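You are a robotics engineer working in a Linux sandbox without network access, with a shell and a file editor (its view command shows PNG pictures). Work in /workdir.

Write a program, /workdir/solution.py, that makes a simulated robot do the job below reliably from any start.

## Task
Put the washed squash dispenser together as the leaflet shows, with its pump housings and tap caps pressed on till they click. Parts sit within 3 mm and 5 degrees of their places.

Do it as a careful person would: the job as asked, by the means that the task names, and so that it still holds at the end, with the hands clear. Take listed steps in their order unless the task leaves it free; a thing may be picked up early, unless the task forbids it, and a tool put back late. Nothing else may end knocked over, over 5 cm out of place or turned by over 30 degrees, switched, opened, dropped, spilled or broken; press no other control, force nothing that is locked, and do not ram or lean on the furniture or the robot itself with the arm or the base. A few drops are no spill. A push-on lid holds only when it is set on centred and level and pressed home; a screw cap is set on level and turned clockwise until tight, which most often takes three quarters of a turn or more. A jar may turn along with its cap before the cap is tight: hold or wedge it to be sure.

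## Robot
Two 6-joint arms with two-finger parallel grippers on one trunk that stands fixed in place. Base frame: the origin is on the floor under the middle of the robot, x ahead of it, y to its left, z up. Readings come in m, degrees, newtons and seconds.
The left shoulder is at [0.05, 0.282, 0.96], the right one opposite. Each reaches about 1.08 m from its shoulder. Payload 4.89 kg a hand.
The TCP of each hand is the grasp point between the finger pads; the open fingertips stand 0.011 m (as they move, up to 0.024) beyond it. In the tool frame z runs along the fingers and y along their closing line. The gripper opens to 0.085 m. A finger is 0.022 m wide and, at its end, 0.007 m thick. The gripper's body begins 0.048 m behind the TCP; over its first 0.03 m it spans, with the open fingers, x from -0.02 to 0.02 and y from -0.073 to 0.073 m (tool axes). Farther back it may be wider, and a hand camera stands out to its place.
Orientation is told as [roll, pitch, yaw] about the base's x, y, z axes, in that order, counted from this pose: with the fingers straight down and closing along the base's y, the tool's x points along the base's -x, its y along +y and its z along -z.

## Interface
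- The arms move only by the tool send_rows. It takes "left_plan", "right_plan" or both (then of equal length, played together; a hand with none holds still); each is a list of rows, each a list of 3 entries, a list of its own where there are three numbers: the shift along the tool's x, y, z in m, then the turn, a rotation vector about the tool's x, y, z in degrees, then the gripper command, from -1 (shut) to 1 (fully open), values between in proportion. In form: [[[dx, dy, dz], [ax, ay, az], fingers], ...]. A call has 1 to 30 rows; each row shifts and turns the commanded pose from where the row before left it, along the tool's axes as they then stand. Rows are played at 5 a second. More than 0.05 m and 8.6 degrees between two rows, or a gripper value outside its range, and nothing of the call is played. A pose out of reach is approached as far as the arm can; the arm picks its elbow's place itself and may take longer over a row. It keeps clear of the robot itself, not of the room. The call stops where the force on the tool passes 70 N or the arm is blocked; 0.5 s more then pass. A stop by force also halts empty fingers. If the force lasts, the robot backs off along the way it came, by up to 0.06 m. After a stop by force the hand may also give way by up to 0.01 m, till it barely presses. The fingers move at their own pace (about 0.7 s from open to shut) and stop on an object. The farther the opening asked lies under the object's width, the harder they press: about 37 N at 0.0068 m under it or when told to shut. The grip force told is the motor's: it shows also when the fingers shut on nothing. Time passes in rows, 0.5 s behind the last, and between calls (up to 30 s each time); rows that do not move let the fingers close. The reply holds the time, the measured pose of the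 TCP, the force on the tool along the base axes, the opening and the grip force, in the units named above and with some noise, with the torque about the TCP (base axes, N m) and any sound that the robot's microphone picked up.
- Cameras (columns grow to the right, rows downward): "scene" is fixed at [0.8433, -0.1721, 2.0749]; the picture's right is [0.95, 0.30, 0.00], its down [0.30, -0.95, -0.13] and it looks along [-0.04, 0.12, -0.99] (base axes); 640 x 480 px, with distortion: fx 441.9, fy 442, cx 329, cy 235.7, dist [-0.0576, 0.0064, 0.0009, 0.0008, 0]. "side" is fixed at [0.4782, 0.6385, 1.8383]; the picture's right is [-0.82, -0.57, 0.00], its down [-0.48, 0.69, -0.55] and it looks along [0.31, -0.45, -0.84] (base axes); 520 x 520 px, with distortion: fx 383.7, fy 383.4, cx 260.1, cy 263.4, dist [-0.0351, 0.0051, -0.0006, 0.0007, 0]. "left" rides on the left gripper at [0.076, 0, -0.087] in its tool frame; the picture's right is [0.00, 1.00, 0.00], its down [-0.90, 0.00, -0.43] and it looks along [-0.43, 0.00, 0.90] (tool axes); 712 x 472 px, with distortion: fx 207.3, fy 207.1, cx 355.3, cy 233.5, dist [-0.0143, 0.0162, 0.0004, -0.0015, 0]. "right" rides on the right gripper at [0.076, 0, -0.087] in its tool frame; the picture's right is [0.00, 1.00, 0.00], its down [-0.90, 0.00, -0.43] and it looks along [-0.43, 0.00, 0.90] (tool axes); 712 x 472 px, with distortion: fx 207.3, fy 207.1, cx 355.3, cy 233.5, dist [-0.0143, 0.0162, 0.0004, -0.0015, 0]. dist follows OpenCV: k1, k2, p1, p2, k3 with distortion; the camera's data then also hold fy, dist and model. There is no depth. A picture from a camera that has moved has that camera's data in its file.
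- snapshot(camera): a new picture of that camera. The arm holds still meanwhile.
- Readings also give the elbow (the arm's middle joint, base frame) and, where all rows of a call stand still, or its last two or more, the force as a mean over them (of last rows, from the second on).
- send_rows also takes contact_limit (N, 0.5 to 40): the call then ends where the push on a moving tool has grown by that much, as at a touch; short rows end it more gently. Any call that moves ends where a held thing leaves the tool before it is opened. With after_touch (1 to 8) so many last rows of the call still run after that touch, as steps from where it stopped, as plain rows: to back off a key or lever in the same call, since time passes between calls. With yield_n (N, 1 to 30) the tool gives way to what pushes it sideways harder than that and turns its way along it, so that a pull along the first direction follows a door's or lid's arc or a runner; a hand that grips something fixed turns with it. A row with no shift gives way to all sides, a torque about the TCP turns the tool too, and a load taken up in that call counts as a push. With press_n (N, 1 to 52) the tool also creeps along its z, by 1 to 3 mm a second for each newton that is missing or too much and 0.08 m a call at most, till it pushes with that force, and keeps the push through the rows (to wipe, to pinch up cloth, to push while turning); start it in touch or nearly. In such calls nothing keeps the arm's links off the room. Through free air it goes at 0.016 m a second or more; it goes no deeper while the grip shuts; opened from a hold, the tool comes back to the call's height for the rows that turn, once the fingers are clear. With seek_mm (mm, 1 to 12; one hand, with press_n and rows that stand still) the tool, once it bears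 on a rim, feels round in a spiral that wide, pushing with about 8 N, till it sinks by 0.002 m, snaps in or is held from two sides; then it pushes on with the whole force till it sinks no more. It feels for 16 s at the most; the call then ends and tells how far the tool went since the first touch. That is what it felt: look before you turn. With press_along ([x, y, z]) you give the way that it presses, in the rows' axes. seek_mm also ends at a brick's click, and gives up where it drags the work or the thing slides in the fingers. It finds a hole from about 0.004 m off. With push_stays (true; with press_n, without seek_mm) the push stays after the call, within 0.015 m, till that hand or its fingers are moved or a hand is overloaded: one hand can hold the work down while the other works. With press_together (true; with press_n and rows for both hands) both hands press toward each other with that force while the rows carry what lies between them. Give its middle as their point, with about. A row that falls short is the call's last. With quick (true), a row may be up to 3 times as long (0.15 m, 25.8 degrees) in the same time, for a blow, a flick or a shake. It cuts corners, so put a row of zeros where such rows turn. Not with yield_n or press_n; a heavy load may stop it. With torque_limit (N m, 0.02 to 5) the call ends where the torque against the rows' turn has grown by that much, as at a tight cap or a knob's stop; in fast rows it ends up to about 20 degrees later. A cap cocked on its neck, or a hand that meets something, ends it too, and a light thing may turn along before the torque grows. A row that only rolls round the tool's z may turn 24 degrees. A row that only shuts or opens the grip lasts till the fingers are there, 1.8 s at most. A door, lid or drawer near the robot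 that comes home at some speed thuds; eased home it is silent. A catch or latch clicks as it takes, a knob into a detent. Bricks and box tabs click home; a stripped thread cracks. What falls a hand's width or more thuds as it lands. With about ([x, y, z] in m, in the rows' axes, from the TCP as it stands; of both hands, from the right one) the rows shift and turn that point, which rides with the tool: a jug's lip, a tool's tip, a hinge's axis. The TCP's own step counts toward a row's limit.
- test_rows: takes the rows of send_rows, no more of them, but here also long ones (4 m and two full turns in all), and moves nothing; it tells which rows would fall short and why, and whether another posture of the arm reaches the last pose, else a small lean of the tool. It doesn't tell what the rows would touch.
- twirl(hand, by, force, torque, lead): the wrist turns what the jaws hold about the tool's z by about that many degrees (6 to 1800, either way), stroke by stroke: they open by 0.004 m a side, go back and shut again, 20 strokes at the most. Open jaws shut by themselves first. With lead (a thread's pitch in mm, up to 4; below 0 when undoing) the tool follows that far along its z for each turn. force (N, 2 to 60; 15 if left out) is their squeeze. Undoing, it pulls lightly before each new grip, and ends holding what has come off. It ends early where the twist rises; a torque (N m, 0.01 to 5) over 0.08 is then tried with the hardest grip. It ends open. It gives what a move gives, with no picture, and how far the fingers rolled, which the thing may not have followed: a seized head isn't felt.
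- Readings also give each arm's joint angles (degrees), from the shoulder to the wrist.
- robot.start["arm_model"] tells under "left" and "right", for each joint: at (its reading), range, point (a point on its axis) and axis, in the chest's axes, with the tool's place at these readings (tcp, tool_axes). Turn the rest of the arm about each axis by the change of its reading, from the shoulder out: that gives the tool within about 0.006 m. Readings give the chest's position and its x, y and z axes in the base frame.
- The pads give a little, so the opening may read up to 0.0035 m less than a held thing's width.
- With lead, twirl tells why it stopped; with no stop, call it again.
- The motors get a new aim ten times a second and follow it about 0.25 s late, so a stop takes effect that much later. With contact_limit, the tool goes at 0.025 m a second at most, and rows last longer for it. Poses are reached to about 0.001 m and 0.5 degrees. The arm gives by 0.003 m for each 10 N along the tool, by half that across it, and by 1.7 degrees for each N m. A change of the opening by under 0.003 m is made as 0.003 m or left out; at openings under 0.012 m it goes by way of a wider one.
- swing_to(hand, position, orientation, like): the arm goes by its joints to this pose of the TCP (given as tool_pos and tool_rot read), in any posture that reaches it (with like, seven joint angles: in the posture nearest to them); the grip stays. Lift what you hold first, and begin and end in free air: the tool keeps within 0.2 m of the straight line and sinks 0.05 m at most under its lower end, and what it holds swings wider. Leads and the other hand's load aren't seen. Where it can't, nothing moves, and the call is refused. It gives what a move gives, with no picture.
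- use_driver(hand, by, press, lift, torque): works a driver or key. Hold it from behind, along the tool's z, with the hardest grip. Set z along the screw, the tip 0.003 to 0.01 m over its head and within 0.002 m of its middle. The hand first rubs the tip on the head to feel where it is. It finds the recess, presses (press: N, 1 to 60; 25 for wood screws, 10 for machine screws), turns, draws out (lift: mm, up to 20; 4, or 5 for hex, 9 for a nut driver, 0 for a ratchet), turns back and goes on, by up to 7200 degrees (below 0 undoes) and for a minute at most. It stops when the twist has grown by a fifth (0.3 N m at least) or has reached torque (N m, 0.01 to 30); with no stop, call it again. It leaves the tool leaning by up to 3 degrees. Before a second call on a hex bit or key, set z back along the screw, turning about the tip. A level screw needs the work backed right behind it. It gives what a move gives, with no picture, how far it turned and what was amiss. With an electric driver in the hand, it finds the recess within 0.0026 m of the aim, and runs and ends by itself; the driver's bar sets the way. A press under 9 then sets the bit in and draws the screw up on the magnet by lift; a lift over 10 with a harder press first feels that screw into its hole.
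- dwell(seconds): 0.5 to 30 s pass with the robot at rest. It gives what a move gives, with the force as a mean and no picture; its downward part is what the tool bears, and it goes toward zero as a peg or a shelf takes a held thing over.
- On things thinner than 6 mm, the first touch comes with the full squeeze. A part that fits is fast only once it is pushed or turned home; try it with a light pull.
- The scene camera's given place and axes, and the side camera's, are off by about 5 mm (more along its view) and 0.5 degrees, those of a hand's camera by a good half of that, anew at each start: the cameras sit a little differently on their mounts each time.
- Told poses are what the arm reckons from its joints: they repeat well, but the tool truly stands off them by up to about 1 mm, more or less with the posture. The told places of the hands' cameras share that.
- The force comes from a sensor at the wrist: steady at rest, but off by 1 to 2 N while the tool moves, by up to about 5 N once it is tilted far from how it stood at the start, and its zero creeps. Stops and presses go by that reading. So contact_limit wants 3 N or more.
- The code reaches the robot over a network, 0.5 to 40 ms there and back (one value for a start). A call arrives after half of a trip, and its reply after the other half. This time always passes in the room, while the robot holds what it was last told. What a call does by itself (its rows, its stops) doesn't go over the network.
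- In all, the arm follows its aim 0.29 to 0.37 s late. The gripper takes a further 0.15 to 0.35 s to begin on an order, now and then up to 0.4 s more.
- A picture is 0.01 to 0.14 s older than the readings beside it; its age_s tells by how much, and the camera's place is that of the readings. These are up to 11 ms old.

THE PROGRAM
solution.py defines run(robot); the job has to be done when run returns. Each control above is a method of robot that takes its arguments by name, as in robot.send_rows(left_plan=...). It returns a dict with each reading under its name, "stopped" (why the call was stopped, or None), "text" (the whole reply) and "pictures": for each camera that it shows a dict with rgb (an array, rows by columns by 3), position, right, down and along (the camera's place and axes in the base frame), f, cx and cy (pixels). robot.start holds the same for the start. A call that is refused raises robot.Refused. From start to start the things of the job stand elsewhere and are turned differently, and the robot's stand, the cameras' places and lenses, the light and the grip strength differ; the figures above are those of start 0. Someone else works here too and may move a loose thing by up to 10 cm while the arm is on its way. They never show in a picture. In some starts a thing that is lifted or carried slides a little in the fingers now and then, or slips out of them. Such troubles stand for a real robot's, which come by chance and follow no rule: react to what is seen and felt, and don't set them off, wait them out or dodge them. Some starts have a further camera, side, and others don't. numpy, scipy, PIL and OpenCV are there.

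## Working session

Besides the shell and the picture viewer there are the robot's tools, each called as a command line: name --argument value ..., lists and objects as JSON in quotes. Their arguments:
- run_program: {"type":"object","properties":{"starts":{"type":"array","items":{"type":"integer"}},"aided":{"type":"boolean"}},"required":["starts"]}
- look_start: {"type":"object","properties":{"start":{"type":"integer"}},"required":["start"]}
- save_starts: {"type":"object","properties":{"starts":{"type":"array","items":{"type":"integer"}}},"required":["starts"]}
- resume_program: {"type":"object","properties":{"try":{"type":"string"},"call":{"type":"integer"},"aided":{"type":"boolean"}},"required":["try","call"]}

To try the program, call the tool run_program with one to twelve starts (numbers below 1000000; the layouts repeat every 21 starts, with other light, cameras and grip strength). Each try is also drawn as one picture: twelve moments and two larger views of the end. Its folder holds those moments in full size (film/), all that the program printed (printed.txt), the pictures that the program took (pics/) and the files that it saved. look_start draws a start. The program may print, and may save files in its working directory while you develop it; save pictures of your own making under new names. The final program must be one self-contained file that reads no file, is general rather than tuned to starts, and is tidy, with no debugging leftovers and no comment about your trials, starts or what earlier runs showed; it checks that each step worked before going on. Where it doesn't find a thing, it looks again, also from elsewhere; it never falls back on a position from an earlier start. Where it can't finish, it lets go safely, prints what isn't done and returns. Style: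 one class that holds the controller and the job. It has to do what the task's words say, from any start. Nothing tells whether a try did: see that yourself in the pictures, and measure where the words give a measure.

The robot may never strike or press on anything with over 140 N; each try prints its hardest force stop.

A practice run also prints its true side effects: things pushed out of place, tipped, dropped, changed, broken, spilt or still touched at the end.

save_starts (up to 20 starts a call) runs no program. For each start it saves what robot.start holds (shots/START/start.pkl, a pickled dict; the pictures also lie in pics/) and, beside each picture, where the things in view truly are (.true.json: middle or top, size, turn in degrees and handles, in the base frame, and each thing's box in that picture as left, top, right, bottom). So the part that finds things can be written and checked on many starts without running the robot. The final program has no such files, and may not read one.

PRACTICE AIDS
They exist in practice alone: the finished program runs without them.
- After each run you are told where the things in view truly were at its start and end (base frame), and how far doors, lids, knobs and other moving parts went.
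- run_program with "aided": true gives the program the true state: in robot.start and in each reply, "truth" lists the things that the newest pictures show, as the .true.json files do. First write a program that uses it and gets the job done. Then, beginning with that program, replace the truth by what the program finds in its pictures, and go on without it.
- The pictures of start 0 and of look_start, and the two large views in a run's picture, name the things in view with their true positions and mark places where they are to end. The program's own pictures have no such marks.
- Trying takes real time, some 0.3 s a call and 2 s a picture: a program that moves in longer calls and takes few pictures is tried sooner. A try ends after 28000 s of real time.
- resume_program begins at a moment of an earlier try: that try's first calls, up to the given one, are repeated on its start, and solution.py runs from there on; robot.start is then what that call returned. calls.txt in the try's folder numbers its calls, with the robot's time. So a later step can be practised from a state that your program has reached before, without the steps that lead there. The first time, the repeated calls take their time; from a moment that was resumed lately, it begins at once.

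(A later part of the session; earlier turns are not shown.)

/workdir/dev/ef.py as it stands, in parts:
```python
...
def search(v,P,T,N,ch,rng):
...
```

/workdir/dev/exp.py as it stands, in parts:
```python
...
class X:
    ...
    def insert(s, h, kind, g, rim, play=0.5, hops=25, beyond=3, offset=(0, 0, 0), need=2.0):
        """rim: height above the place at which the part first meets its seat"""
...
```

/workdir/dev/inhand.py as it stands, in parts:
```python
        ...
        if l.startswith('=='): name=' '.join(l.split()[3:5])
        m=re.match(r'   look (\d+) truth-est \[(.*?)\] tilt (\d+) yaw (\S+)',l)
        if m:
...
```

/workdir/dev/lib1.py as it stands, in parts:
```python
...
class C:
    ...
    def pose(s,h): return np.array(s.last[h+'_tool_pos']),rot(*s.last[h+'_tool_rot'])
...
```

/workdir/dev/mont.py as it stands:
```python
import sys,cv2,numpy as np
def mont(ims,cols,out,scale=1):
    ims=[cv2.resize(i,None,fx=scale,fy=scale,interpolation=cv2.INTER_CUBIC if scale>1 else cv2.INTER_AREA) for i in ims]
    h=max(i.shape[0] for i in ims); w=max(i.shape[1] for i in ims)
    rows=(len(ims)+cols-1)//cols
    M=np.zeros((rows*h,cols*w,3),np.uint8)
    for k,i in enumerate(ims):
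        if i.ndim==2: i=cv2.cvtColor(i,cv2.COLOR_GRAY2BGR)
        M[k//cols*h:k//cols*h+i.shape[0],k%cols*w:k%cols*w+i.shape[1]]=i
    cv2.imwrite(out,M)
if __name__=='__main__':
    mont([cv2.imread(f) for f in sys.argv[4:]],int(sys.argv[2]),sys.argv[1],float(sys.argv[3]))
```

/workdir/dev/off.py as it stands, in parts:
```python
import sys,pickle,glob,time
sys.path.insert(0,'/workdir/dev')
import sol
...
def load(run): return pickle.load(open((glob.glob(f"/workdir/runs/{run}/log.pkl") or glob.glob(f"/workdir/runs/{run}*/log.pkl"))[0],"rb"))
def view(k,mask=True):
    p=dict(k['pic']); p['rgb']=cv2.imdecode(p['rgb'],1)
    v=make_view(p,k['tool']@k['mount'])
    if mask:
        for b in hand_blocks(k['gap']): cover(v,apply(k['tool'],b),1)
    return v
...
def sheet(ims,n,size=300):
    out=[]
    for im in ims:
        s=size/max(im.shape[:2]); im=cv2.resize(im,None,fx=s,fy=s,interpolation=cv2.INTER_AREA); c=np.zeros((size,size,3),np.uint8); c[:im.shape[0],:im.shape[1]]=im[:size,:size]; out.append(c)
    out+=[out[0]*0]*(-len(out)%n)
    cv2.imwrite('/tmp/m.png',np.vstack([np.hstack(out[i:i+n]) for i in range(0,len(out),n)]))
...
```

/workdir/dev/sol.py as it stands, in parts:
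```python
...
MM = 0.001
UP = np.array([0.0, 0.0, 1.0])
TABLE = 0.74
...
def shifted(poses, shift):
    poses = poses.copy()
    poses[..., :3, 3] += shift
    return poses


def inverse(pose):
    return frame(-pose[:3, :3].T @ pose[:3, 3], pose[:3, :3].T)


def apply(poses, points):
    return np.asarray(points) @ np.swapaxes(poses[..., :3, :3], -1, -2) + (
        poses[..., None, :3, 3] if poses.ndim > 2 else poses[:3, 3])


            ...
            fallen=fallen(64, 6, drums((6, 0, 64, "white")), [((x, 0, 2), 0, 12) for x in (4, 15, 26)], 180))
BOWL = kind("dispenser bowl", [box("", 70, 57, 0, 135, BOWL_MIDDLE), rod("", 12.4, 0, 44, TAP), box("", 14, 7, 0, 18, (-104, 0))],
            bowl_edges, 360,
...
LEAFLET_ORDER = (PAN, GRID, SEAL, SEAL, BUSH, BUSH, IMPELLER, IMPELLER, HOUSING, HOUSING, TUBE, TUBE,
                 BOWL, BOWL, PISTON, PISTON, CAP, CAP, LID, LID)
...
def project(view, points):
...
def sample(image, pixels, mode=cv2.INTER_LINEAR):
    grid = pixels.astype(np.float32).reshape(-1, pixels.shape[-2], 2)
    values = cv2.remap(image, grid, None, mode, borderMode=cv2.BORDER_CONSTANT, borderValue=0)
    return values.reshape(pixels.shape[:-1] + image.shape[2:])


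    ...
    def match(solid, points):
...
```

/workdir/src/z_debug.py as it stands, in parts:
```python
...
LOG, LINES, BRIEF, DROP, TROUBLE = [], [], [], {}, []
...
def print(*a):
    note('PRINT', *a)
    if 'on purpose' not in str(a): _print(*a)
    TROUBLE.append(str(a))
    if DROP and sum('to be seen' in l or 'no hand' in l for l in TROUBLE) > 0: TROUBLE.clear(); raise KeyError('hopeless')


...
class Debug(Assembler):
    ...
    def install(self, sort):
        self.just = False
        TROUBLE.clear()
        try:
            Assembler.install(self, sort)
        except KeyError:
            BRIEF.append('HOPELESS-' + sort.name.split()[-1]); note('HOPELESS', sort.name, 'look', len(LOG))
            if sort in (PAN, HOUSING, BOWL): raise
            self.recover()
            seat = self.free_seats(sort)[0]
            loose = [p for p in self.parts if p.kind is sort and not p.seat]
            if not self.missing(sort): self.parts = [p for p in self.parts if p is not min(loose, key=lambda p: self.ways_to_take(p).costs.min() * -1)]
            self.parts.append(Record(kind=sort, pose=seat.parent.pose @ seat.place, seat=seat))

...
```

```bash
cd /workdir && cp -r src src_027 && cat > dev/drops.py <<'E'
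import sys,re,glob,pickle
sys.path.insert(0,'/workdir/dev')
from off import *
rows=[]
for d in sorted(glob.glob(f'/workdir/runs/{sys.argv[1]}*/notes.txt')):
    run=d.split('/')[-2]; L=open(d).read().split('\n'); log=load(run)
    for n,l in enumerate(L):
        m=re.match(r'   (DROP|SLIP) ',l)
        if not m: continue
        look=int(re.search(r'look (\d+)',l).group(1))
        name=log[look-1]['load'][0] if log[look-1]['load'] else [x for x in L[:n] if x.startswith('==')][-1].split(' ',3)[3].split(' left')[0].split(' right')[0]
        T=shifted(log[look-1]['base'],(TABLE-log[look-1]['base'][2,3])*UP)
        seen={}
        for k in log[look:look+8]:
            for t in k['truth'] or []:
                if t['name']==name: seen[tuple(np.round(np.array(t['centre'])/0.004))]=t
        known=[apply(p,[-0.045*(name=='dispenser bowl'),0,0]) for nm,p,s in log[look-1]['parts'] if nm==name]
        pos=np.array([float(x) for x in re.search(r'\[(.*?)\]',l).group(1).split()])*MM
        new=[t for t in seen.values() if min(np.hypot(*(t['centre'][:2]-k[:2])) for k in known)>0.004] or list(seen.values())
        t=min(new,key=lambda t:np.linalg.norm(apply(inverse(T),t['centre'])[:2]-pos[:2])) if new else None
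        after=[]
        for x in L[n+1:]:
            if x.startswith('HOPELESS'): after.append('HOPELESS'); break
            if 'placed' in x and 'True' in x: after.append('ok'); break
            if re.match(r'   (DROP|SLIP) ',x): after.append('again'); break
            if x.startswith('PRINT') and 'purpose' not in x and 'slipped' not in x: after.append('x')
        w=apply(inverse(T),t['centre'])/MM if t else None
        rows.append((name.split()[-1],f"{run[9:]:3s}{m.group(1)[0]} L{look:<4d} at {np.round(pos/MM).astype(int)} -> "+(f"{np.round(w).astype(int)} tilt {t['tilt']:.0f}" if t else '?')+' '+''.join(a if a=='x' else ' '+a for a in after)))
for k in dict.fromkeys(s.name.split()[-1] for s in LEAFLET_ORDER):
    print(k)
    for n,r in rows:
        if n==k and (len(sys.argv)<3 or not (r.endswith(' ok') or r.endswith('again')) or 'x' in r): print('  ',re.sub(r' +',' ',r))
print(len(rows))
E
python3 dev/drops.py 027
```

```text
pan
   23 D L10 at [-234 4 48] -> [-229 -7 11] tilt 0 ok
   28 D L10 at [-264 4 48] -> [-262 1 11] tilt 0 ok
   36 D L10 at [-219 3 49] -> [-214 5 11] tilt 0 ok
grid
   21 D L16 at [-206 231 69] -> [-206 223 15] tilt 0 ok
   22 D L16 at [-199 355 50] -> [-208 345 15] tilt 0 ok
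   23 D L26 at [-220 31 50] -> [-203 23 15] tilt 0 ok
   30 D L16 at [-192 36 50] -> [-242 17 18] tilt 137 xxxxxxxxxxxx
   31 D L16 at [-176 370 50] -> [-184 360 20] tilt 13 xxxxxx ok
   39 D L16 at [-183 301 50] -> [-180 305 15] tilt 0 ok
   40 D L16 at [-148 366 52] -> [-157 356 22] tilt 3 x again
seal
   21 D L38 at [-200 230 50] -> [-210 240 5] tilt 0 ok
   22 D L32 at [-149 398 49] -> [-148 366 5] tilt 0 x ok
   22 D L65 at [-244 4 68] -> [-253 -13 5] tilt 0 again
   22 S L75 at [-151 -74 165] -> [-210 -58 5] tilt 0 again
   22 S L84 at [-236 -64 81] -> [-213 -60 5] tilt 0 ok
   23 D L57 at [-248 92 50] -> [-241 56 5] tilt 0 ok
   25 D L22 at [-130 288 64] -> [-144 306 5] tilt 0 ok
   25 D L38 at [-241 21 88] -> [-263 88 5] tilt 180 ok
   26 D L31 at [-212 318 48] -> [-206 300 5] tilt 0 ok
   28 D L32 at [-172 357 48] -> [-164 334 5] tilt 0 ok
   28 D L56 at [-237 175 49] -> [-221 181 5] tilt 0 ok
   31 D L97 at [-172 332 48] -> [-188 311 5] tilt 0 again
   31 S L108 at [ -39 -102 226] -> [ -18 -111 144] tilt 9 x HOPELESS
   36 D L32 at [-128 179 149] -> [-114 170 5] tilt 0 ok
   36 D L48 at [-142 142 76] -> [-147 143 13] tilt 18 x again
   39 D L32 at [-65 116 169] -> [-52 104 144] tilt 7 x HOPELESS
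   40 D L74 at [-100 273 49] -> [-80 259 5] tilt 0 ok
   40 D L90 at [-116 194 48] -> [-132 188 5] tilt 0 ok
bush
   21 D L62 at [-201 -92 50] -> [-218 -61 6] tilt 90 ok
   21 D L80 at [-217 23 47] -> [-207 3 6] tilt 90 ok
   22 D L100 at [-228 -184 49] -> [-197 -160 7] tilt 180 ok
   22 D L116 at [-239 -128 50] -> ? ok
   23 D L73 at [-109 -134 150] -> [ -95 -120 142] tilt 0 x HOPELESS
   23 D L99 at [-160 -296 49] -> [-159 -278 7] tilt 0 ok
   26 D L53 at [-107 -369 50] -> [ -86 -283 6] tilt 90 ok
   26 D L73 at [-220 71 50] -> [-197 71 7] tilt 0 ok
   28 D L72 at [-160 -173 51] -> [-166 -168 6] tilt 90 ok
   35 D L48 at [-108 -299 50] -> [-127 -316 6] tilt 90 ok
   36 D L98 at [ -39 -149 152] -> [ -33 -192 6] tilt 90 ok
   39 D L81 at [-173 -206 57] -> [-165 -205 7] tilt 0 ok
impeller
   22 D L138 at [ -38 -220 121] -> ? ok
   23 D L115 at [-228 -125 50] -> [-260 -94 6] tilt 0 ok
   23 D L131 at [-244 -18 50] -> [-242 -47 6] tilt 0 ok
   25 D L66 at [-115 -180 140] -> [-118 -151 6] tilt 180 ok
   26 D L95 at [-136 -315 50] -> [-147 -293 6] tilt 0 ok
   28 D L106 at [-208 -215 50] -> [-197 -212 6] tilt 0 ok
   35 D L67 at [-56 -83 186] -> [-37 -82 146] tilt 21 x HOPELESS
   35 D L91 at [-154 -378 66] -> [-106 -349 6] tilt 180 ok
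   36 D L170 at [ -83 -177 164] -> [ -86 -143 17] tilt 61 x HOPELESS
   39 D L103 at [ -99 -204 114] -> [-199 -167 6] tilt 0 ok
   39 D L119 at [-117 50 157] -> [-137 172 6] tilt 0 ok
housing
   21 D L120 at [-158 -187 49] -> ? ok
   21 D L136 at [-144 -198 88] -> ? ok
   22 D L154 at [-156 193 120] -> ? ok
   25 D L97 at [-125 -156 169] -> [-156 198 20] tilt 0 ok
   28 D L134 at [-161 -219 50] -> ? ok
   36 D L188 at [-222 -244 50] -> ? ok
   36 D L204 at [ -56 -131 181] -> ? x HOPELESS
   39 D L135 at [-137 80 147] -> ? x HOPELESS
   40 D L144 at [-137 -240 49] -> [ -1 63 180] tilt 0 ok
tube
   21 D L160 at [-244 -337 54] -> [-243 -291 6] tilt 90 ok
   23 D L159 at [-120 -172 123] -> [-109 -161 32] tilt 0 ok
   26 D L129 at [-240 -443 55] -> [-246 -444 11] tilt 90 ok
   28 D L150 at [-149 -228 75] -> [-140 -186 6] tilt 90 ok
   28 D L168 at [-141 -167 38] -> [-139 -241 6] tilt 90 ok
   31 D L195 at [-161 61 132] -> [-134 61 66] tilt 0 x HOPELESS
   35 D L119 at [-162 -335 55] -> [-154 -326 32] tilt 0 ok
   40 D L160 at [ -29 -136 178] -> [-48 -73 141] tilt 90 x HOPELESS
bowl
   23 D L187 at [ 18 242 141] -> [-82 233 68] tilt 0 again
   23 S L197 at [-87 231 320] -> [-41 232 68] tilt 0 ok
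   31 D L221 at [ 6 234 150] -> [-127 223 68] tilt 0 x ok
   40 D L206 at [ 20 124 280] -> [-29 280 57] tilt 90 x HOPELESS
piston
   21 D L198 at [-207 -73 136] -> [-235 -101 7] tilt 92 ok
   21 D L216 at [-210 -178 30] -> [-187 -206 7] tilt 92 again
   21 S L227 at [-171 -222 78] -> [-185 -207 7] tilt 92 ok
   22 D L206 at [-175 -189 50] -> [-143 -228 7] tilt 92 ok
   22 D L224 at [-119 -501 34] -> [ -86 -470 7] tilt 92 ok
   26 D L161 at [-200 -326 50] -> [-221 -306 7] tilt 92 ok
   26 D L201 at [-112 -441 28] -> [ -87 -505 7] tilt 92 ok
   28 D L200 at [-196 -55 157] -> [-197 -78 7] tilt 92 ok
   28 D L218 at [-229 -117 40] -> [-252 -183 7] tilt 92 xx ok
   31 D L305 at [-163 -415 49] -> [-129 -352 7] tilt 92 ok
   31 S L325 at [-189 -174 113] -> [-110 -173 7] tilt 92 again
   31 D L341 at [-184 282 39] -> [-174 348 7] tilt 92 ok
   35 D L182 at [-210 -344 49] -> [-266 -377 7] tilt 92 again
   35 S L196 at [-220 -93 78] -> [-219 -74 7] tilt 92 ok
cap
   23 D L231 at [-134 212 94] -> ? x HOPELESS
   26 D L221 at [-186 47 180] -> ? x HOPELESS
   26 D L247 at [-175 -212 57] -> ? ok
   28 D L266 at [-259 105 71] -> ? ok
   31 D L361 at [-206 62 170] -> ? ok
   31 D L381 at [-193 -251 53] -> ? x HOPELESS
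   35 D L216 at [-246 96 124] -> ? x again
   35 S L238 at [-186 -4 202] -> ? x HOPELESS
lid
   22 D L256 at [-116 296 50] -> [-110 293 15] tilt 0 ok
   22 D L272 at [ -40 -296 72] -> [ -40 -279 15] tilt 0 ok
   23 D L257 at [ -5 249 228] -> [ -4 245 15] tilt 0 ok
   23 D L273 at [ -24 -106 293] -> [-23 -95 285] tilt 0 x HOPELESS
   26 D L267 at [ -24 -357 48] -> [ -23 -342 15] tilt 0 ok
   26 D L283 at [-20 258 225] -> [-20 221 15] tilt 0 ok
   28 D L286 at [-16 239 252] -> [-15 230 15] tilt 0 ok
   28 D L302 at [ -12 -329 48] -> [ -11 -329 15] tilt 0 ok
   31 D L407 at [-33 306 77] -> [-32 295 15] tilt 0 ok
   31 S L423 at [ -3 -264 222] -> [ -3 -266 16] tilt 0 again
   31 D L433 at [ -2 -281 55] -> [-21 72 317] tilt 0 x
   35 D L262 at [ -10 -386 70] -> [ -8 -378 15] tilt 0 again
   35 S L271 at [ 0 -378 91] -> [ -8 -377 15] tilt 0 xx again
   35 S L297 at [ -8 -345 76] -> [ -8 -336 15] tilt 0 x ok
   35 D L341 at [ -5 -281 73] -> [ -2 -279 15] tilt 0 xxxxxxx HOPELESS
109
```

```bash
cd /workdir && cat dev/v.py; ls runs/027_start23 runs/027_start23/film | head -30; for r in 23 31 35 36 39; do echo "-- $r"; grep -n "TILTED\|HOPELESS" runs/027_start$r/notes.txt | grep -A1 -B1 HOPELESS | cut -c1-220 | tail -6; done
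```

```text
import sys; sys.path.insert(0,'/workdir/dev')
from off import *
log=load(sys.argv[1])
ims=[]
for i in map(int,sys.argv[3:]):
    v=view(log[i]); im=(255*(v.rgb[:,:,::-1]/255.)**0.7).astype(np.uint8).copy()
    cv2.putText(im,str(i),(5,20),0,0.7,(0,255,255),2); ims.append(im)
n=int(sys.argv[2]); ims+= [ims[0]*0]*(-len(ims)%n)
cv2.imwrite('/tmp/m.png',np.vstack([np.hstack(ims[i:i+n]) for i in range(0,len(ims),n)]))
runs/027_start23:
calls.txt
film
film.png
log.pkl
notes.txt
pics
printed.txt
solution.py

runs/027_start23/film:
00_0s.png
01_73s.png
02_143s.png
03_211s.png
04_344s.png
05_533s.png
06_827s.png
07_1081s.png
08_1333s.png
09_1572s.png
10_1936s.png
11_2364s.png
-- 23
212:HOPELESS pump bush look 97
563:HOPELESS tap cap look 255
614:HOPELESS bowl lid look 297
-- 31
556:HOPELESS spray tube look 219
612:   TILTED 233 ['bowl seal [ 886. -113.  884.] tilt 9 yaw 107.0']
--
1074:   TILTED 375 ['bowl seal [ 973. -125.  768.] tilt 77 yaw -146.0']
1098:HOPELESS tap cap look 397
1130:   TILTED 419 ['bowl seal [ 973. -125.  768.] tilt 77 yaw -145.0']
-- 35
632:HOPELESS tap cap look 260
634:HOPELESS tap cap look 260
697:   TILTED 282 ['impeller [ 697. -575.  911.] tilt 180 yaw 44.0', 'spray tube [ 777. -448.  947.] tilt 39 yaw -94.0', 'tap piston [ 626. -469.  781.] tilt 92 yaw -28.0', 'pump housing [ 783. -471.  915.] tilt 34 yaw 5
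--
1353:   TILTED 406 ['impeller [ 697. -575.  911.] tilt 180 yaw 44.0', 'spray tube [ 778. -448.  946.] tilt 39 yaw -95.0', 'tap piston [ 626. -469.  781.] tilt 92 yaw -28.0', 'pump housing [ 783. -470.  915.] tilt 34 yaw 
1439:HOPELESS bowl lid look 429
-- 36
314:HOPELESS pump bush look 136
340:   TILTED 140 ['pump bush [ 867. -193.  746.] tilt 90 yaw -167.0']
380:HOPELESS impeller look 168
392:   TILTED 170 ['pump bush [ 867. -193.  746.] tilt 90 yaw -167.0', 'impeller [ 815. -144.  757.] tilt 61 yaw -173.0']
414:HOPELESS impeller look 186
488:HOPELESS pump housing look 228
-- 39
116:HOPELESS bowl seal look 56
344:HOPELESS pump housing look 159
```

```bash
cd /workdir && python3 dev/v.py 027_start23 2 232 233 234 235 236 237 && cp /tmp/m.png /tmp/m1.png && python3 dev/v.py 027_start39 2 136 137 138 139 140 141 && cp /tmp/m.png /tmp/m2.png
```

```text
(no output)
```

View /tmp/m1.png

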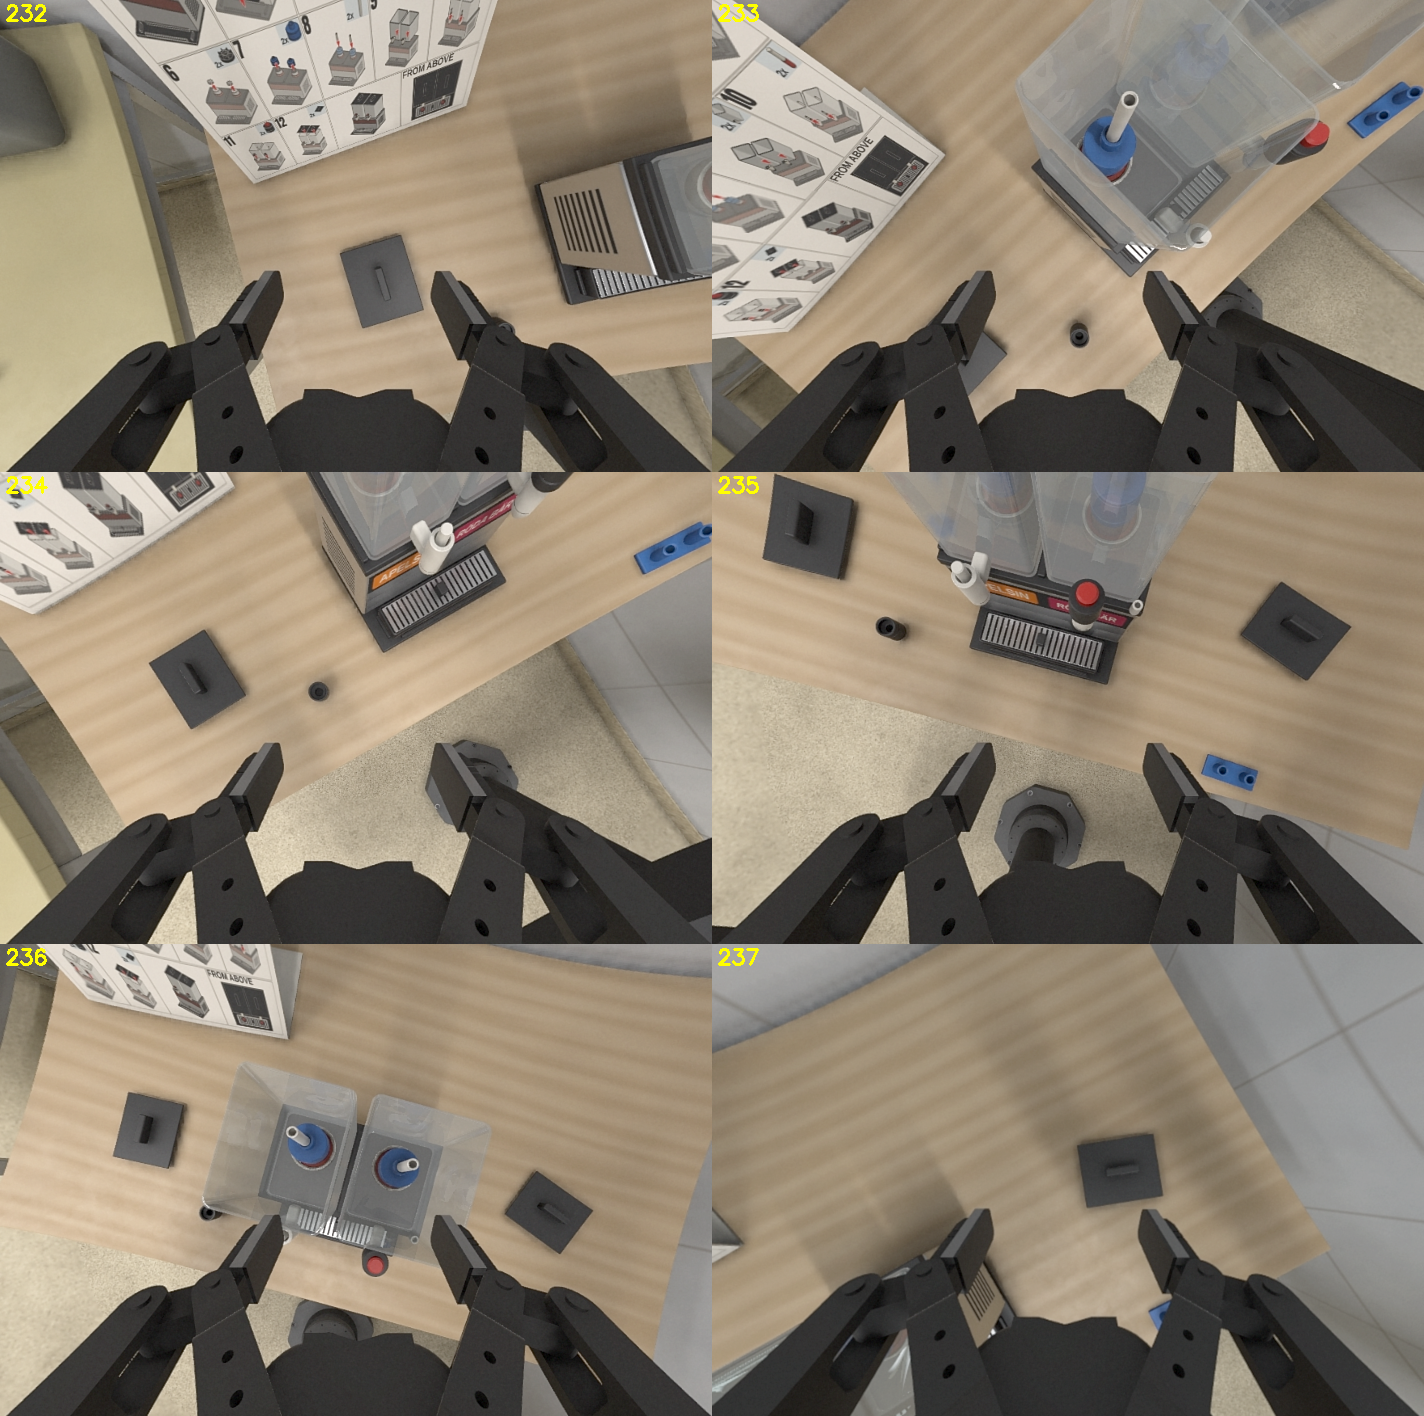

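View /tmp/m2.png

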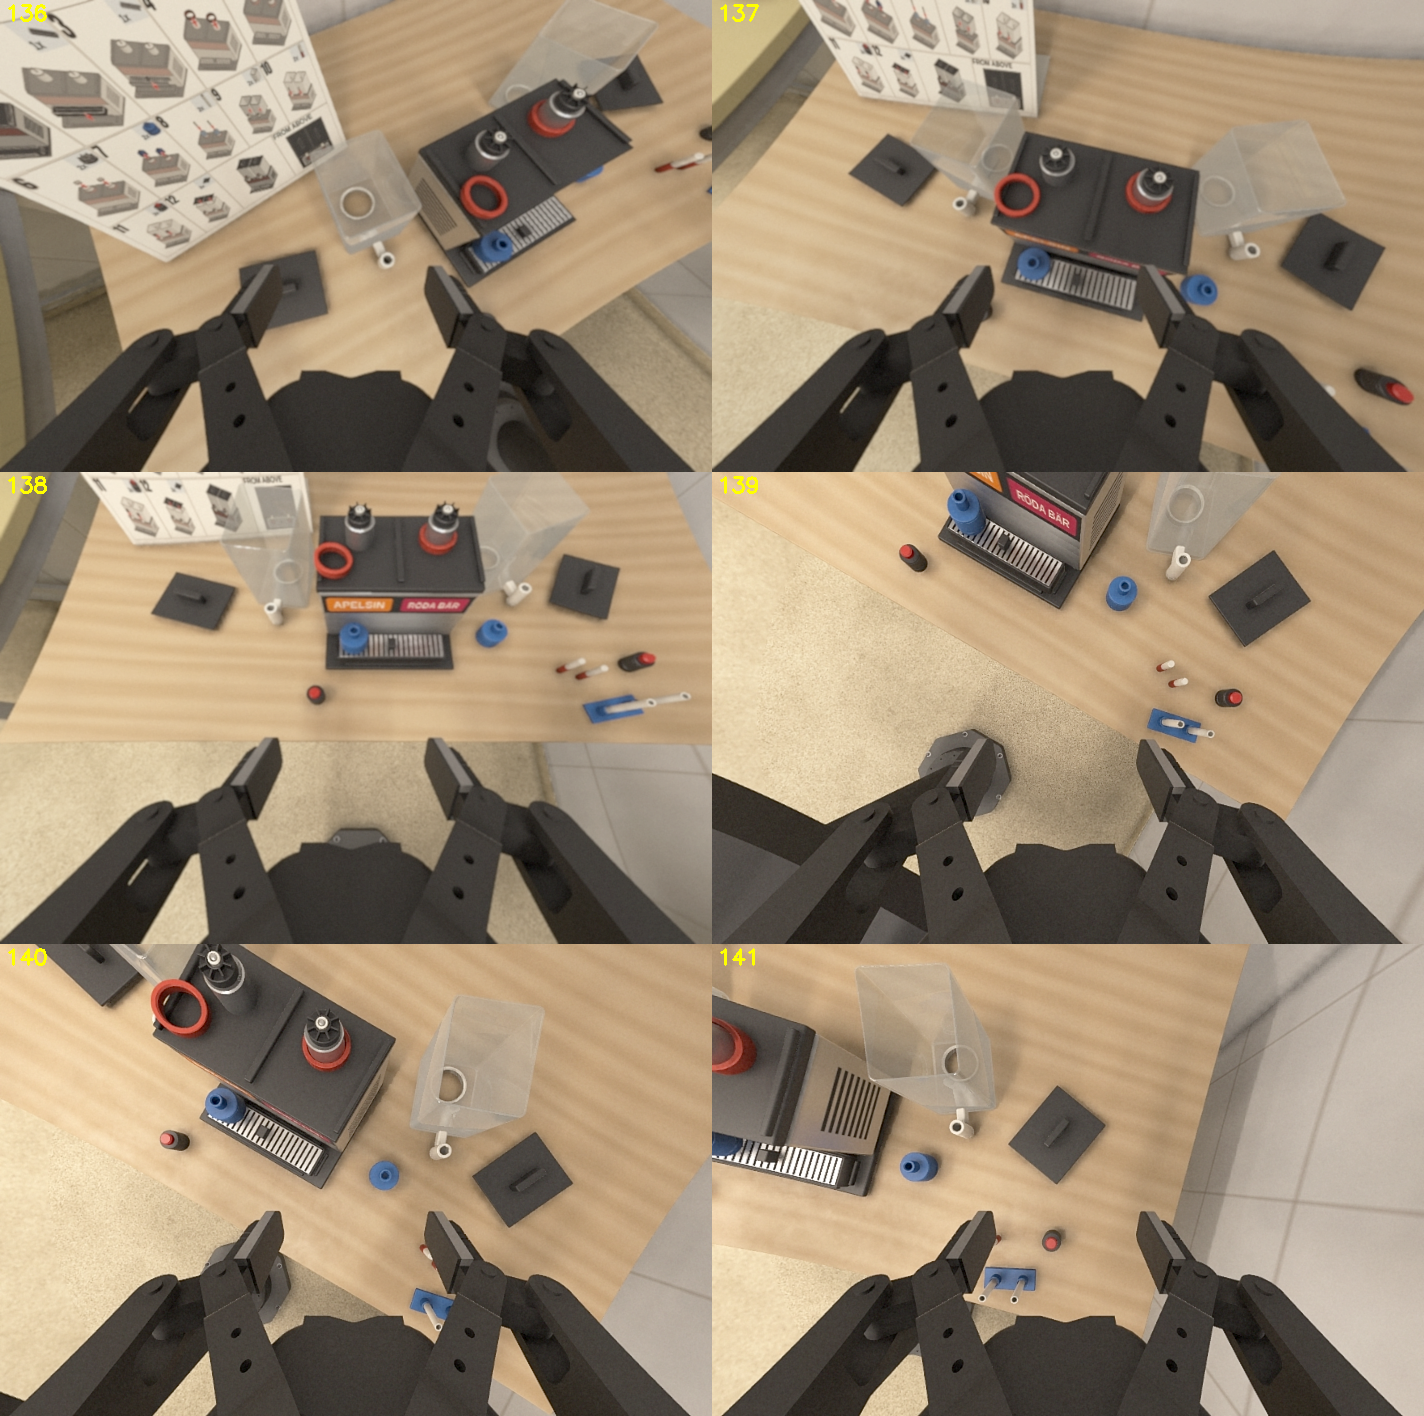

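```bash
cd /workdir && cat > dev/crop.py <<'E'
"""crop.py RUN:LOOK:x,y,z ... : the three nearest of the eight views from that look on, cut out round a place in the base's frame (mm)"""
import sys; sys.path.insert(0,'/workdir/dev')
from off import *
ims=[]
for a in sys.argv[1:]:
    run,i,p,*r=a.split(':'); log=load(run); i=int(i); R=float(r[0]) if r else 110
    P=apply(log[i]['base'],np.array([float(x) for x in p.split(',')])*MM); c=[]
    for j in range(i,min(i+8,len(log))):
        v=view(log[j]); px=project(v,P[None])
        if sample(v.free,px,cv2.INTER_NEAREST)[0]: c.append((np.linalg.norm(v.pose[:3,3]-P),j,v,px[0]))
    c=sorted(c,key=lambda x:x[0])[:4]
    for d,j,v,px in c:
        h=int(R*MM*207/d*1.1); im=cv2.getRectSubPix(v.rgb[:,:,::-1].copy(),(2*h,2*h),tuple(map(float,px)))
        im=(255*(cv2.resize(im,(280,280),interpolation=cv2.INTER_CUBIC)/255.)**0.7).astype(np.uint8)
        cv2.putText(im,f'{run[9:]} {j}',(3,16),0,0.55,(0,255,255),2); ims.append(im)
    ims+=[ims[0]*0]*(4-len(c))
sheet(ims,4,280)
E
python3 dev/crop.py 027_start36:204:-56,-131,100:200 027_start31:381:-193,-251,10:160 027_start30:16:-242,17,10:150 027_start31:16:-184,360,10:150 027_start40:16:-157,356,10:150; grep -n "isn't where\|fit approach\|find pump h" runs/027_start25/notes.txt | sed -n 14,24p
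```

```text
193:   fit approach 1.00/44 d [ 0.1 -1.7 0.1] [-0. -0. -0.]
217:   fit approach 0.36/16 d [0. 0.1 0. ] [ 0. -0. -0.]
218:PRINT trying again: the impeller isn't where it was
221:   find pump housing 0.67@696,-195,-0 0.61@745,200,-0
229:   fit approach 0.64/28 d [-1.7 0.5 0.1] [ 0. -0. -0.]
257:   fit approach 0.83/79 d [-0.8 -0.1 -0.2] [ 0. -0. 0.]
268:   find pump housing 0.62@745,201,-0 0.27@768,-162,86,tilt90
273:   find pump housing 0.27@768,-162,86,tilt90
276:   fit approach 0.86/82 d [-0.1 -0.5 0.3] [-0. -0. -0.]
297:   fit approach 0.29/64 d [0.7 1.8 1.8] [0.7 0.5 0. ]
298:PRINT trying again: the pump housing isn't where it was
```

View /tmp/m.png

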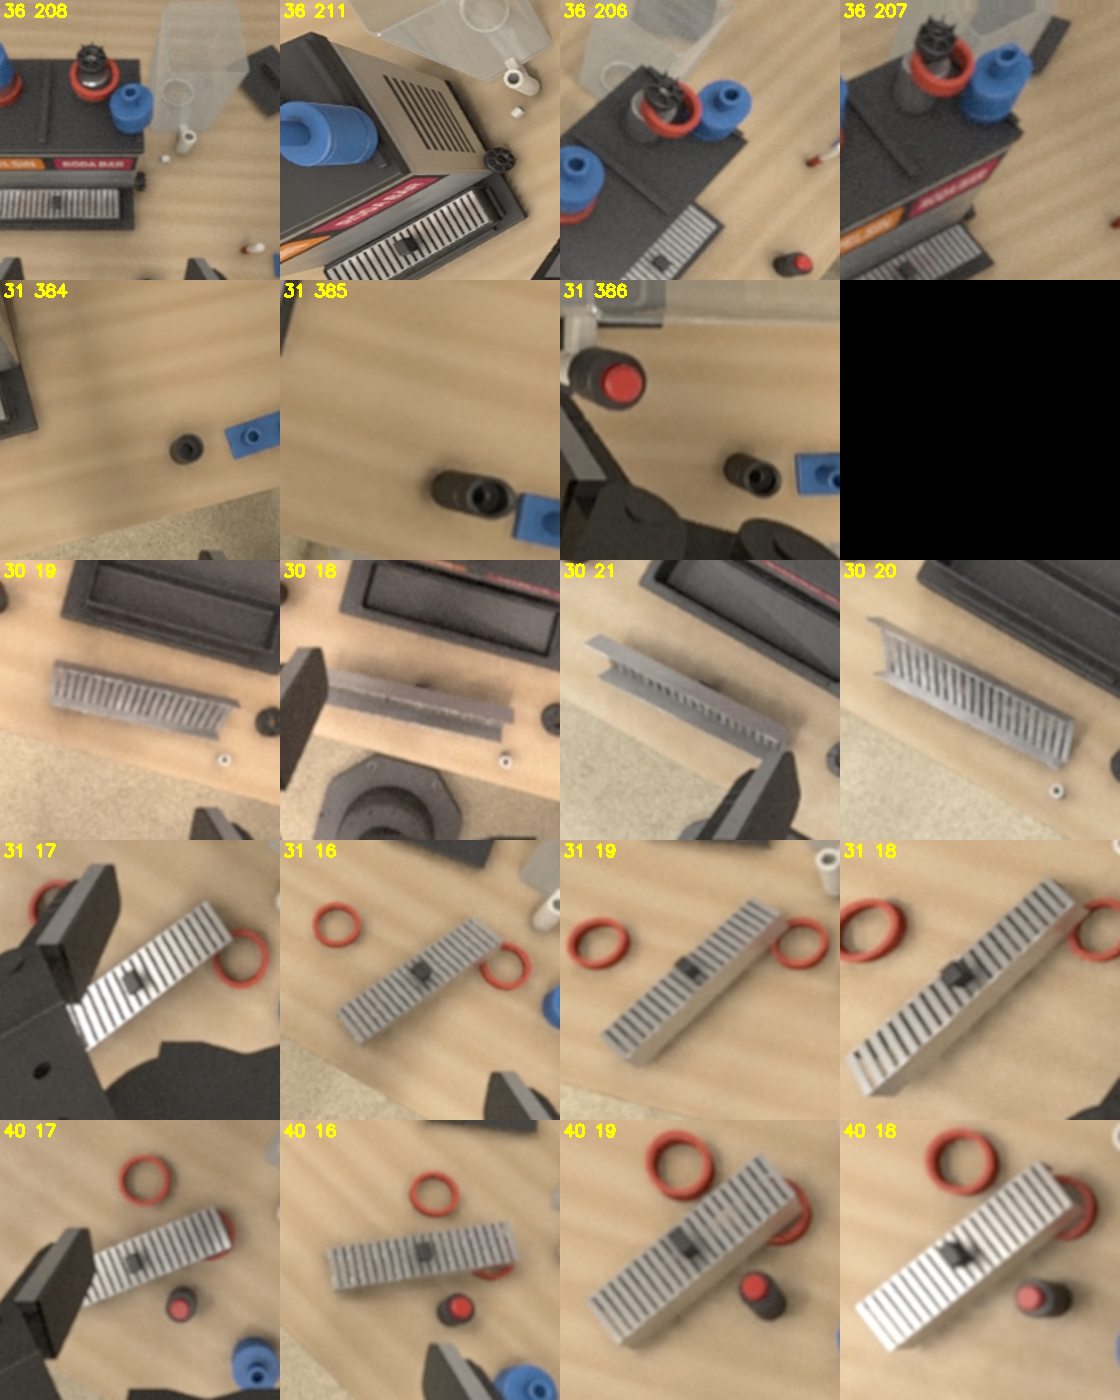

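```bash
cd /workdir && tail -22 runs/027_start31/notes.txt | cut -c1-200; grep -n -B6 -A3 "stopped: the force\|force on the tool\|70 N" runs/027_start31/notes.txt | cut -c1-220 | head -30; python3 - <<'E'
import sys; sys.path.insert(0,'/workdir/dev')
from off import *
ims=[]
for run in ('027_start25','027_start35','027_start22'):
    log=load(run)
    for i,k in enumerate(log):
        if 'approach' in k['tag'] or 'sits' in k['tag']:
            for t in k['truth'] or []:
                if t['name']=='impeller':
                    v=view(k); P=np.array(t['centre']); d=np.linalg.norm(v.pose[:3,3]-P); px=project(v,P[None])
                    if d<0.175 and sample(v.free,px,cv2.INTER_NEAREST)[0] and (t['tilt']>90 or P[2]<0.8) and abs(px[0,0]-355)<80:
                        h=int(0.03*207/d); im=cv2.getRectSubPix(v.rgb[:,:,::-1].copy(),(2*h,2*h),tuple(map(float,px[0])))
                        im=(255*(cv2.resize(im,(240,240),interpolation=cv2.INTER_CUBIC)/255.)**0.5).astype(np.uint8)
                        cv2.putText(im,f"{run[9:]} {i} t{t['tilt']}",(3,16),0,0.5,(0,0,255),2); ims.append(im)
sheet(ims[:15],5,240)
E
```

```text
== #2027 t=4026 bowl lid right cost 3.4 lean 40 w14 from [ 884.1 -259.9  779.8] roll 1 to [ 866.8  -87.3 1158.5] roll 19  0.0s
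   route 0 rows 0.6s
   grip 14.1 41.5N
   look 442 truth-est [ 2. -0.  1.] tilt 0 yaw 0
   fit fitted 0.55/43 d [-0.4 0. 0.7] [0.1 0.1 0.2]
   fit fitted 0.19/15 d [-0.7 -0.1 0.9] [-0.2 2. -0.2]
   fit fitted 0.38/31 d [-0.5 0. 0.2] [0.1 1.2 0.1]
   fit fitted 0.15/12 d [ 0.7 0. -0.1] [ 0. -1.2 0. ]
   fit fitted 0.04/3 d [ 1. -0. -0.2] [-0. -0.9 -0. ]
   fit fitted 0.28/24 d [-0.1 0. 0.1] [ 0.1 -0.5 0.1]
   fit fitted 0.12/9 d [0.8 0. 0. ] [ 0. -0. 0.1]
   fit fitted 0.04/3 d [ 0.2 0. -0. ] [0. 0. 0.]
   fit fitted 0.01/1 d [0.1 0.1 0.2] [ 0.2 -0.8 0.5]
   fit fitted 0.08/6 d [-0.4 -0. 0.2] [-0. 0.9 0. ]
   fit fitted 0.05/4 d [-1. 0. 0.2] [0. 0.9 0. ]
   fit fitted 0.00/0 d [-0. -0. 0.] [-0. -0. -0.]
   fit fitted 0.01/1 d [-1.7 -0. 0.3] [-0. 1.6 0.3]
   fit fitted 0.00/0 d [ 0.2 0. -0. ] [0. 0. 0.]
   fit fitted 0.00/0 d [ 0. 0. -0.] [0. 0. 0.]
   fit fitted 0.04/3 d [ 1.3 -0. -0.2] [-0. -0.9 -0. ]
PRINT stopped: row 26 steps farther than a row can; nothing moved; not done: bowl lid
   TEXT #2034 ['stopped in row 5 (right hand): the force on the tool passed its limit at 83 N (the readings are from after the stop); the commanded pose is now the measured one']
1176-   fit fitted 0.00/0 d [-0. -0. 0.] [-0. -0. -0.]
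1177-   fit fitted 0.01/1 d [-1.7 -0. 0.3] [-0. 1.6 0.3]
1178-   fit fitted 0.00/0 d [ 0.2 0. -0. ] [0. 0. 0.]
1179-   fit fitted 0.00/0 d [ 0. 0. -0.] [0. 0. 0.]
1180-   fit fitted 0.04/3 d [ 1.3 -0. -0.2] [-0. -0.9 -0. ]
1181-PRINT stopped: row 26 steps farther than a row can; nothing moved; not done: bowl lid
1182:   TEXT #2034 ['stopped in row 5 (right hand): the force on the tool passed its limit at 83 N (the readings are from after the stop); the commanded pose is now the measured one']Traceback (most recent call last):
  File "<stdin>", line 15, in <module>
  File "/workdir/dev/off.py", line 54, in sheet
    out+=[out[0]*0]*(-len(out)%n)
          ~~~^^^
IndexError: list index out of range
```

View /tmp/m.png

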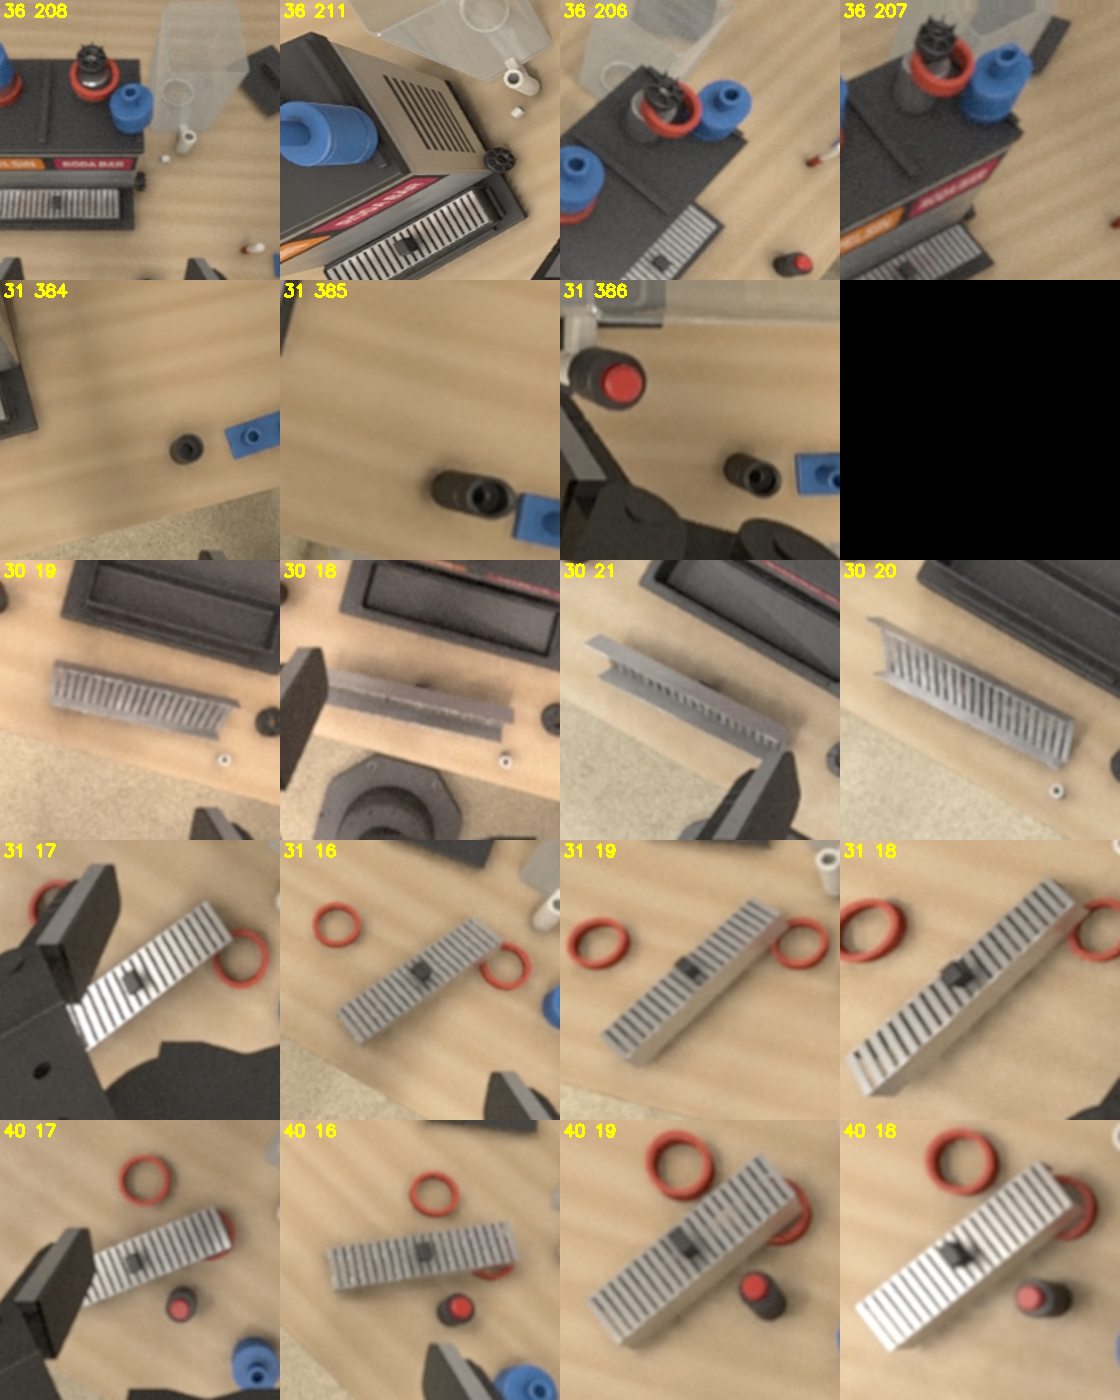

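```bash
cd /workdir && python3 - <<'E'
import sys; sys.path.insert(0,'/workdir/dev')
from off import *
log=load('027_start31'); last=None
for i,k in enumerate(log):
    b=[(np.round(p[:3,3]/MM).astype(int).tolist(),s) for n,p,s in k['parts'] if n=='dispenser bowl']
    z=[(x[0][2]//20,x[1]) for x in b]
    if z!=last and b: print(i,k['tag'][-40:],b)
    last=z if b else last
ims=[]
for run in ('027_start25','027_start35','027_start22'):
    log=load(run)
    for i,k in enumerate(log):
        if 'approach' in k['tag'] or 'sits' in k['tag']:
            for t in k['truth'] or []:
                if t['name']=='impeller':
                    v=view(k); P=np.array(t['centre']); d=np.linalg.norm(v.pose[:3,3]-P); px=project(v,P[None])
                    if d<0.23 and sample(v.free,px,cv2.INTER_NEAREST)[0] and (t['tilt']>90 or P[2]<0.8) and abs(px[0,0]-355)<60:
                        h=int(0.03*207/d); im=cv2.getRectSubPix(v.rgb[:,:,::-1].copy(),(2*h,2*h),tuple(map(float,px[0])))
                        im=(255*(cv2.resize(im,(240,240),interpolation=cv2.INTER_CUBIC)/255.)**0.5).astype(np.uint8)
                        cv2.putText(im,f"{run[9:]} {i} t{t['tilt']}",(3,16),0,0.5,(0,0,255),2); ims.append(im)
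sheet(ims[:15],5,240)
E
```

```text
8 semble/install/install/approach/approach [([930, -257, 739], False), ([988, 253, 739], False)]
230 run/assemble/install/install/take [([819, 222, 739], False), ([929, -257, 740], False)]
233 assemble/install/install/fit_in/line_up [([819, 222, 739], False), ([899, -62, 874], False)]
243 semble/install/install/approach/approach [([890, -282, 739], False), ([819, 223, 740], False)]
244 run/assemble/install/install/take [([890, -282, 739], False), ([819, 221, 739], False)]
247 install/install/settle/sits/sits [([890, -282, 739], False), ([900, 62, 874], True)]
251 tall/install/survey/views_over/view_over [([900, 62, 874], True)]
259 semble/install/install/approach/approach [([900, 63, 874], True), ([901, -260, 739], False)]
263 assemble/install/install/fit_in/line_up [([900, 63, 874], True), ([899, -63, 875], False)]
265 tall/install/survey/views_over/view_over [([900, 63, 874], True)]
281 semble/install/install/approach/approach [([902, 63, 874], True), ([748, 277, 740], False)]
282 run/assemble/install/install/take [([902, 63, 874], True), ([747, 277, 739], False)]
285 assemble/install/install/fit_in/line_up [([902, 63, 874], True), ([899, -63, 875], False)]
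287 tall/install/survey/views_over/view_over [([902, 63, 874], True)]
295 semble/install/install/approach/approach [([903, 63, 874], True), ([751, 277, 740], False)]
296 run/assemble/install/install/take [([903, 63, 874], True), ([751, 276, 739], False)]
299 assemble/install/install/fit_in/line_up [([903, 63, 874], True), ([900, -64, 875], False)]
301 install/install/settle/sits/sits [([903, 63, 874], True), ([900, -63, 875], True)]
415 semble/install/install/approach/approach [([900, 65, 878], True), ([904, -63, 880], True)]
431 semble/install/install/approach/approach [([894, 75, 887], True), ([901, -63, 890], True)]
441 semble/install/install/approach/approach [([885, 74, 923], True), ([892, -87, 926], True)]
```

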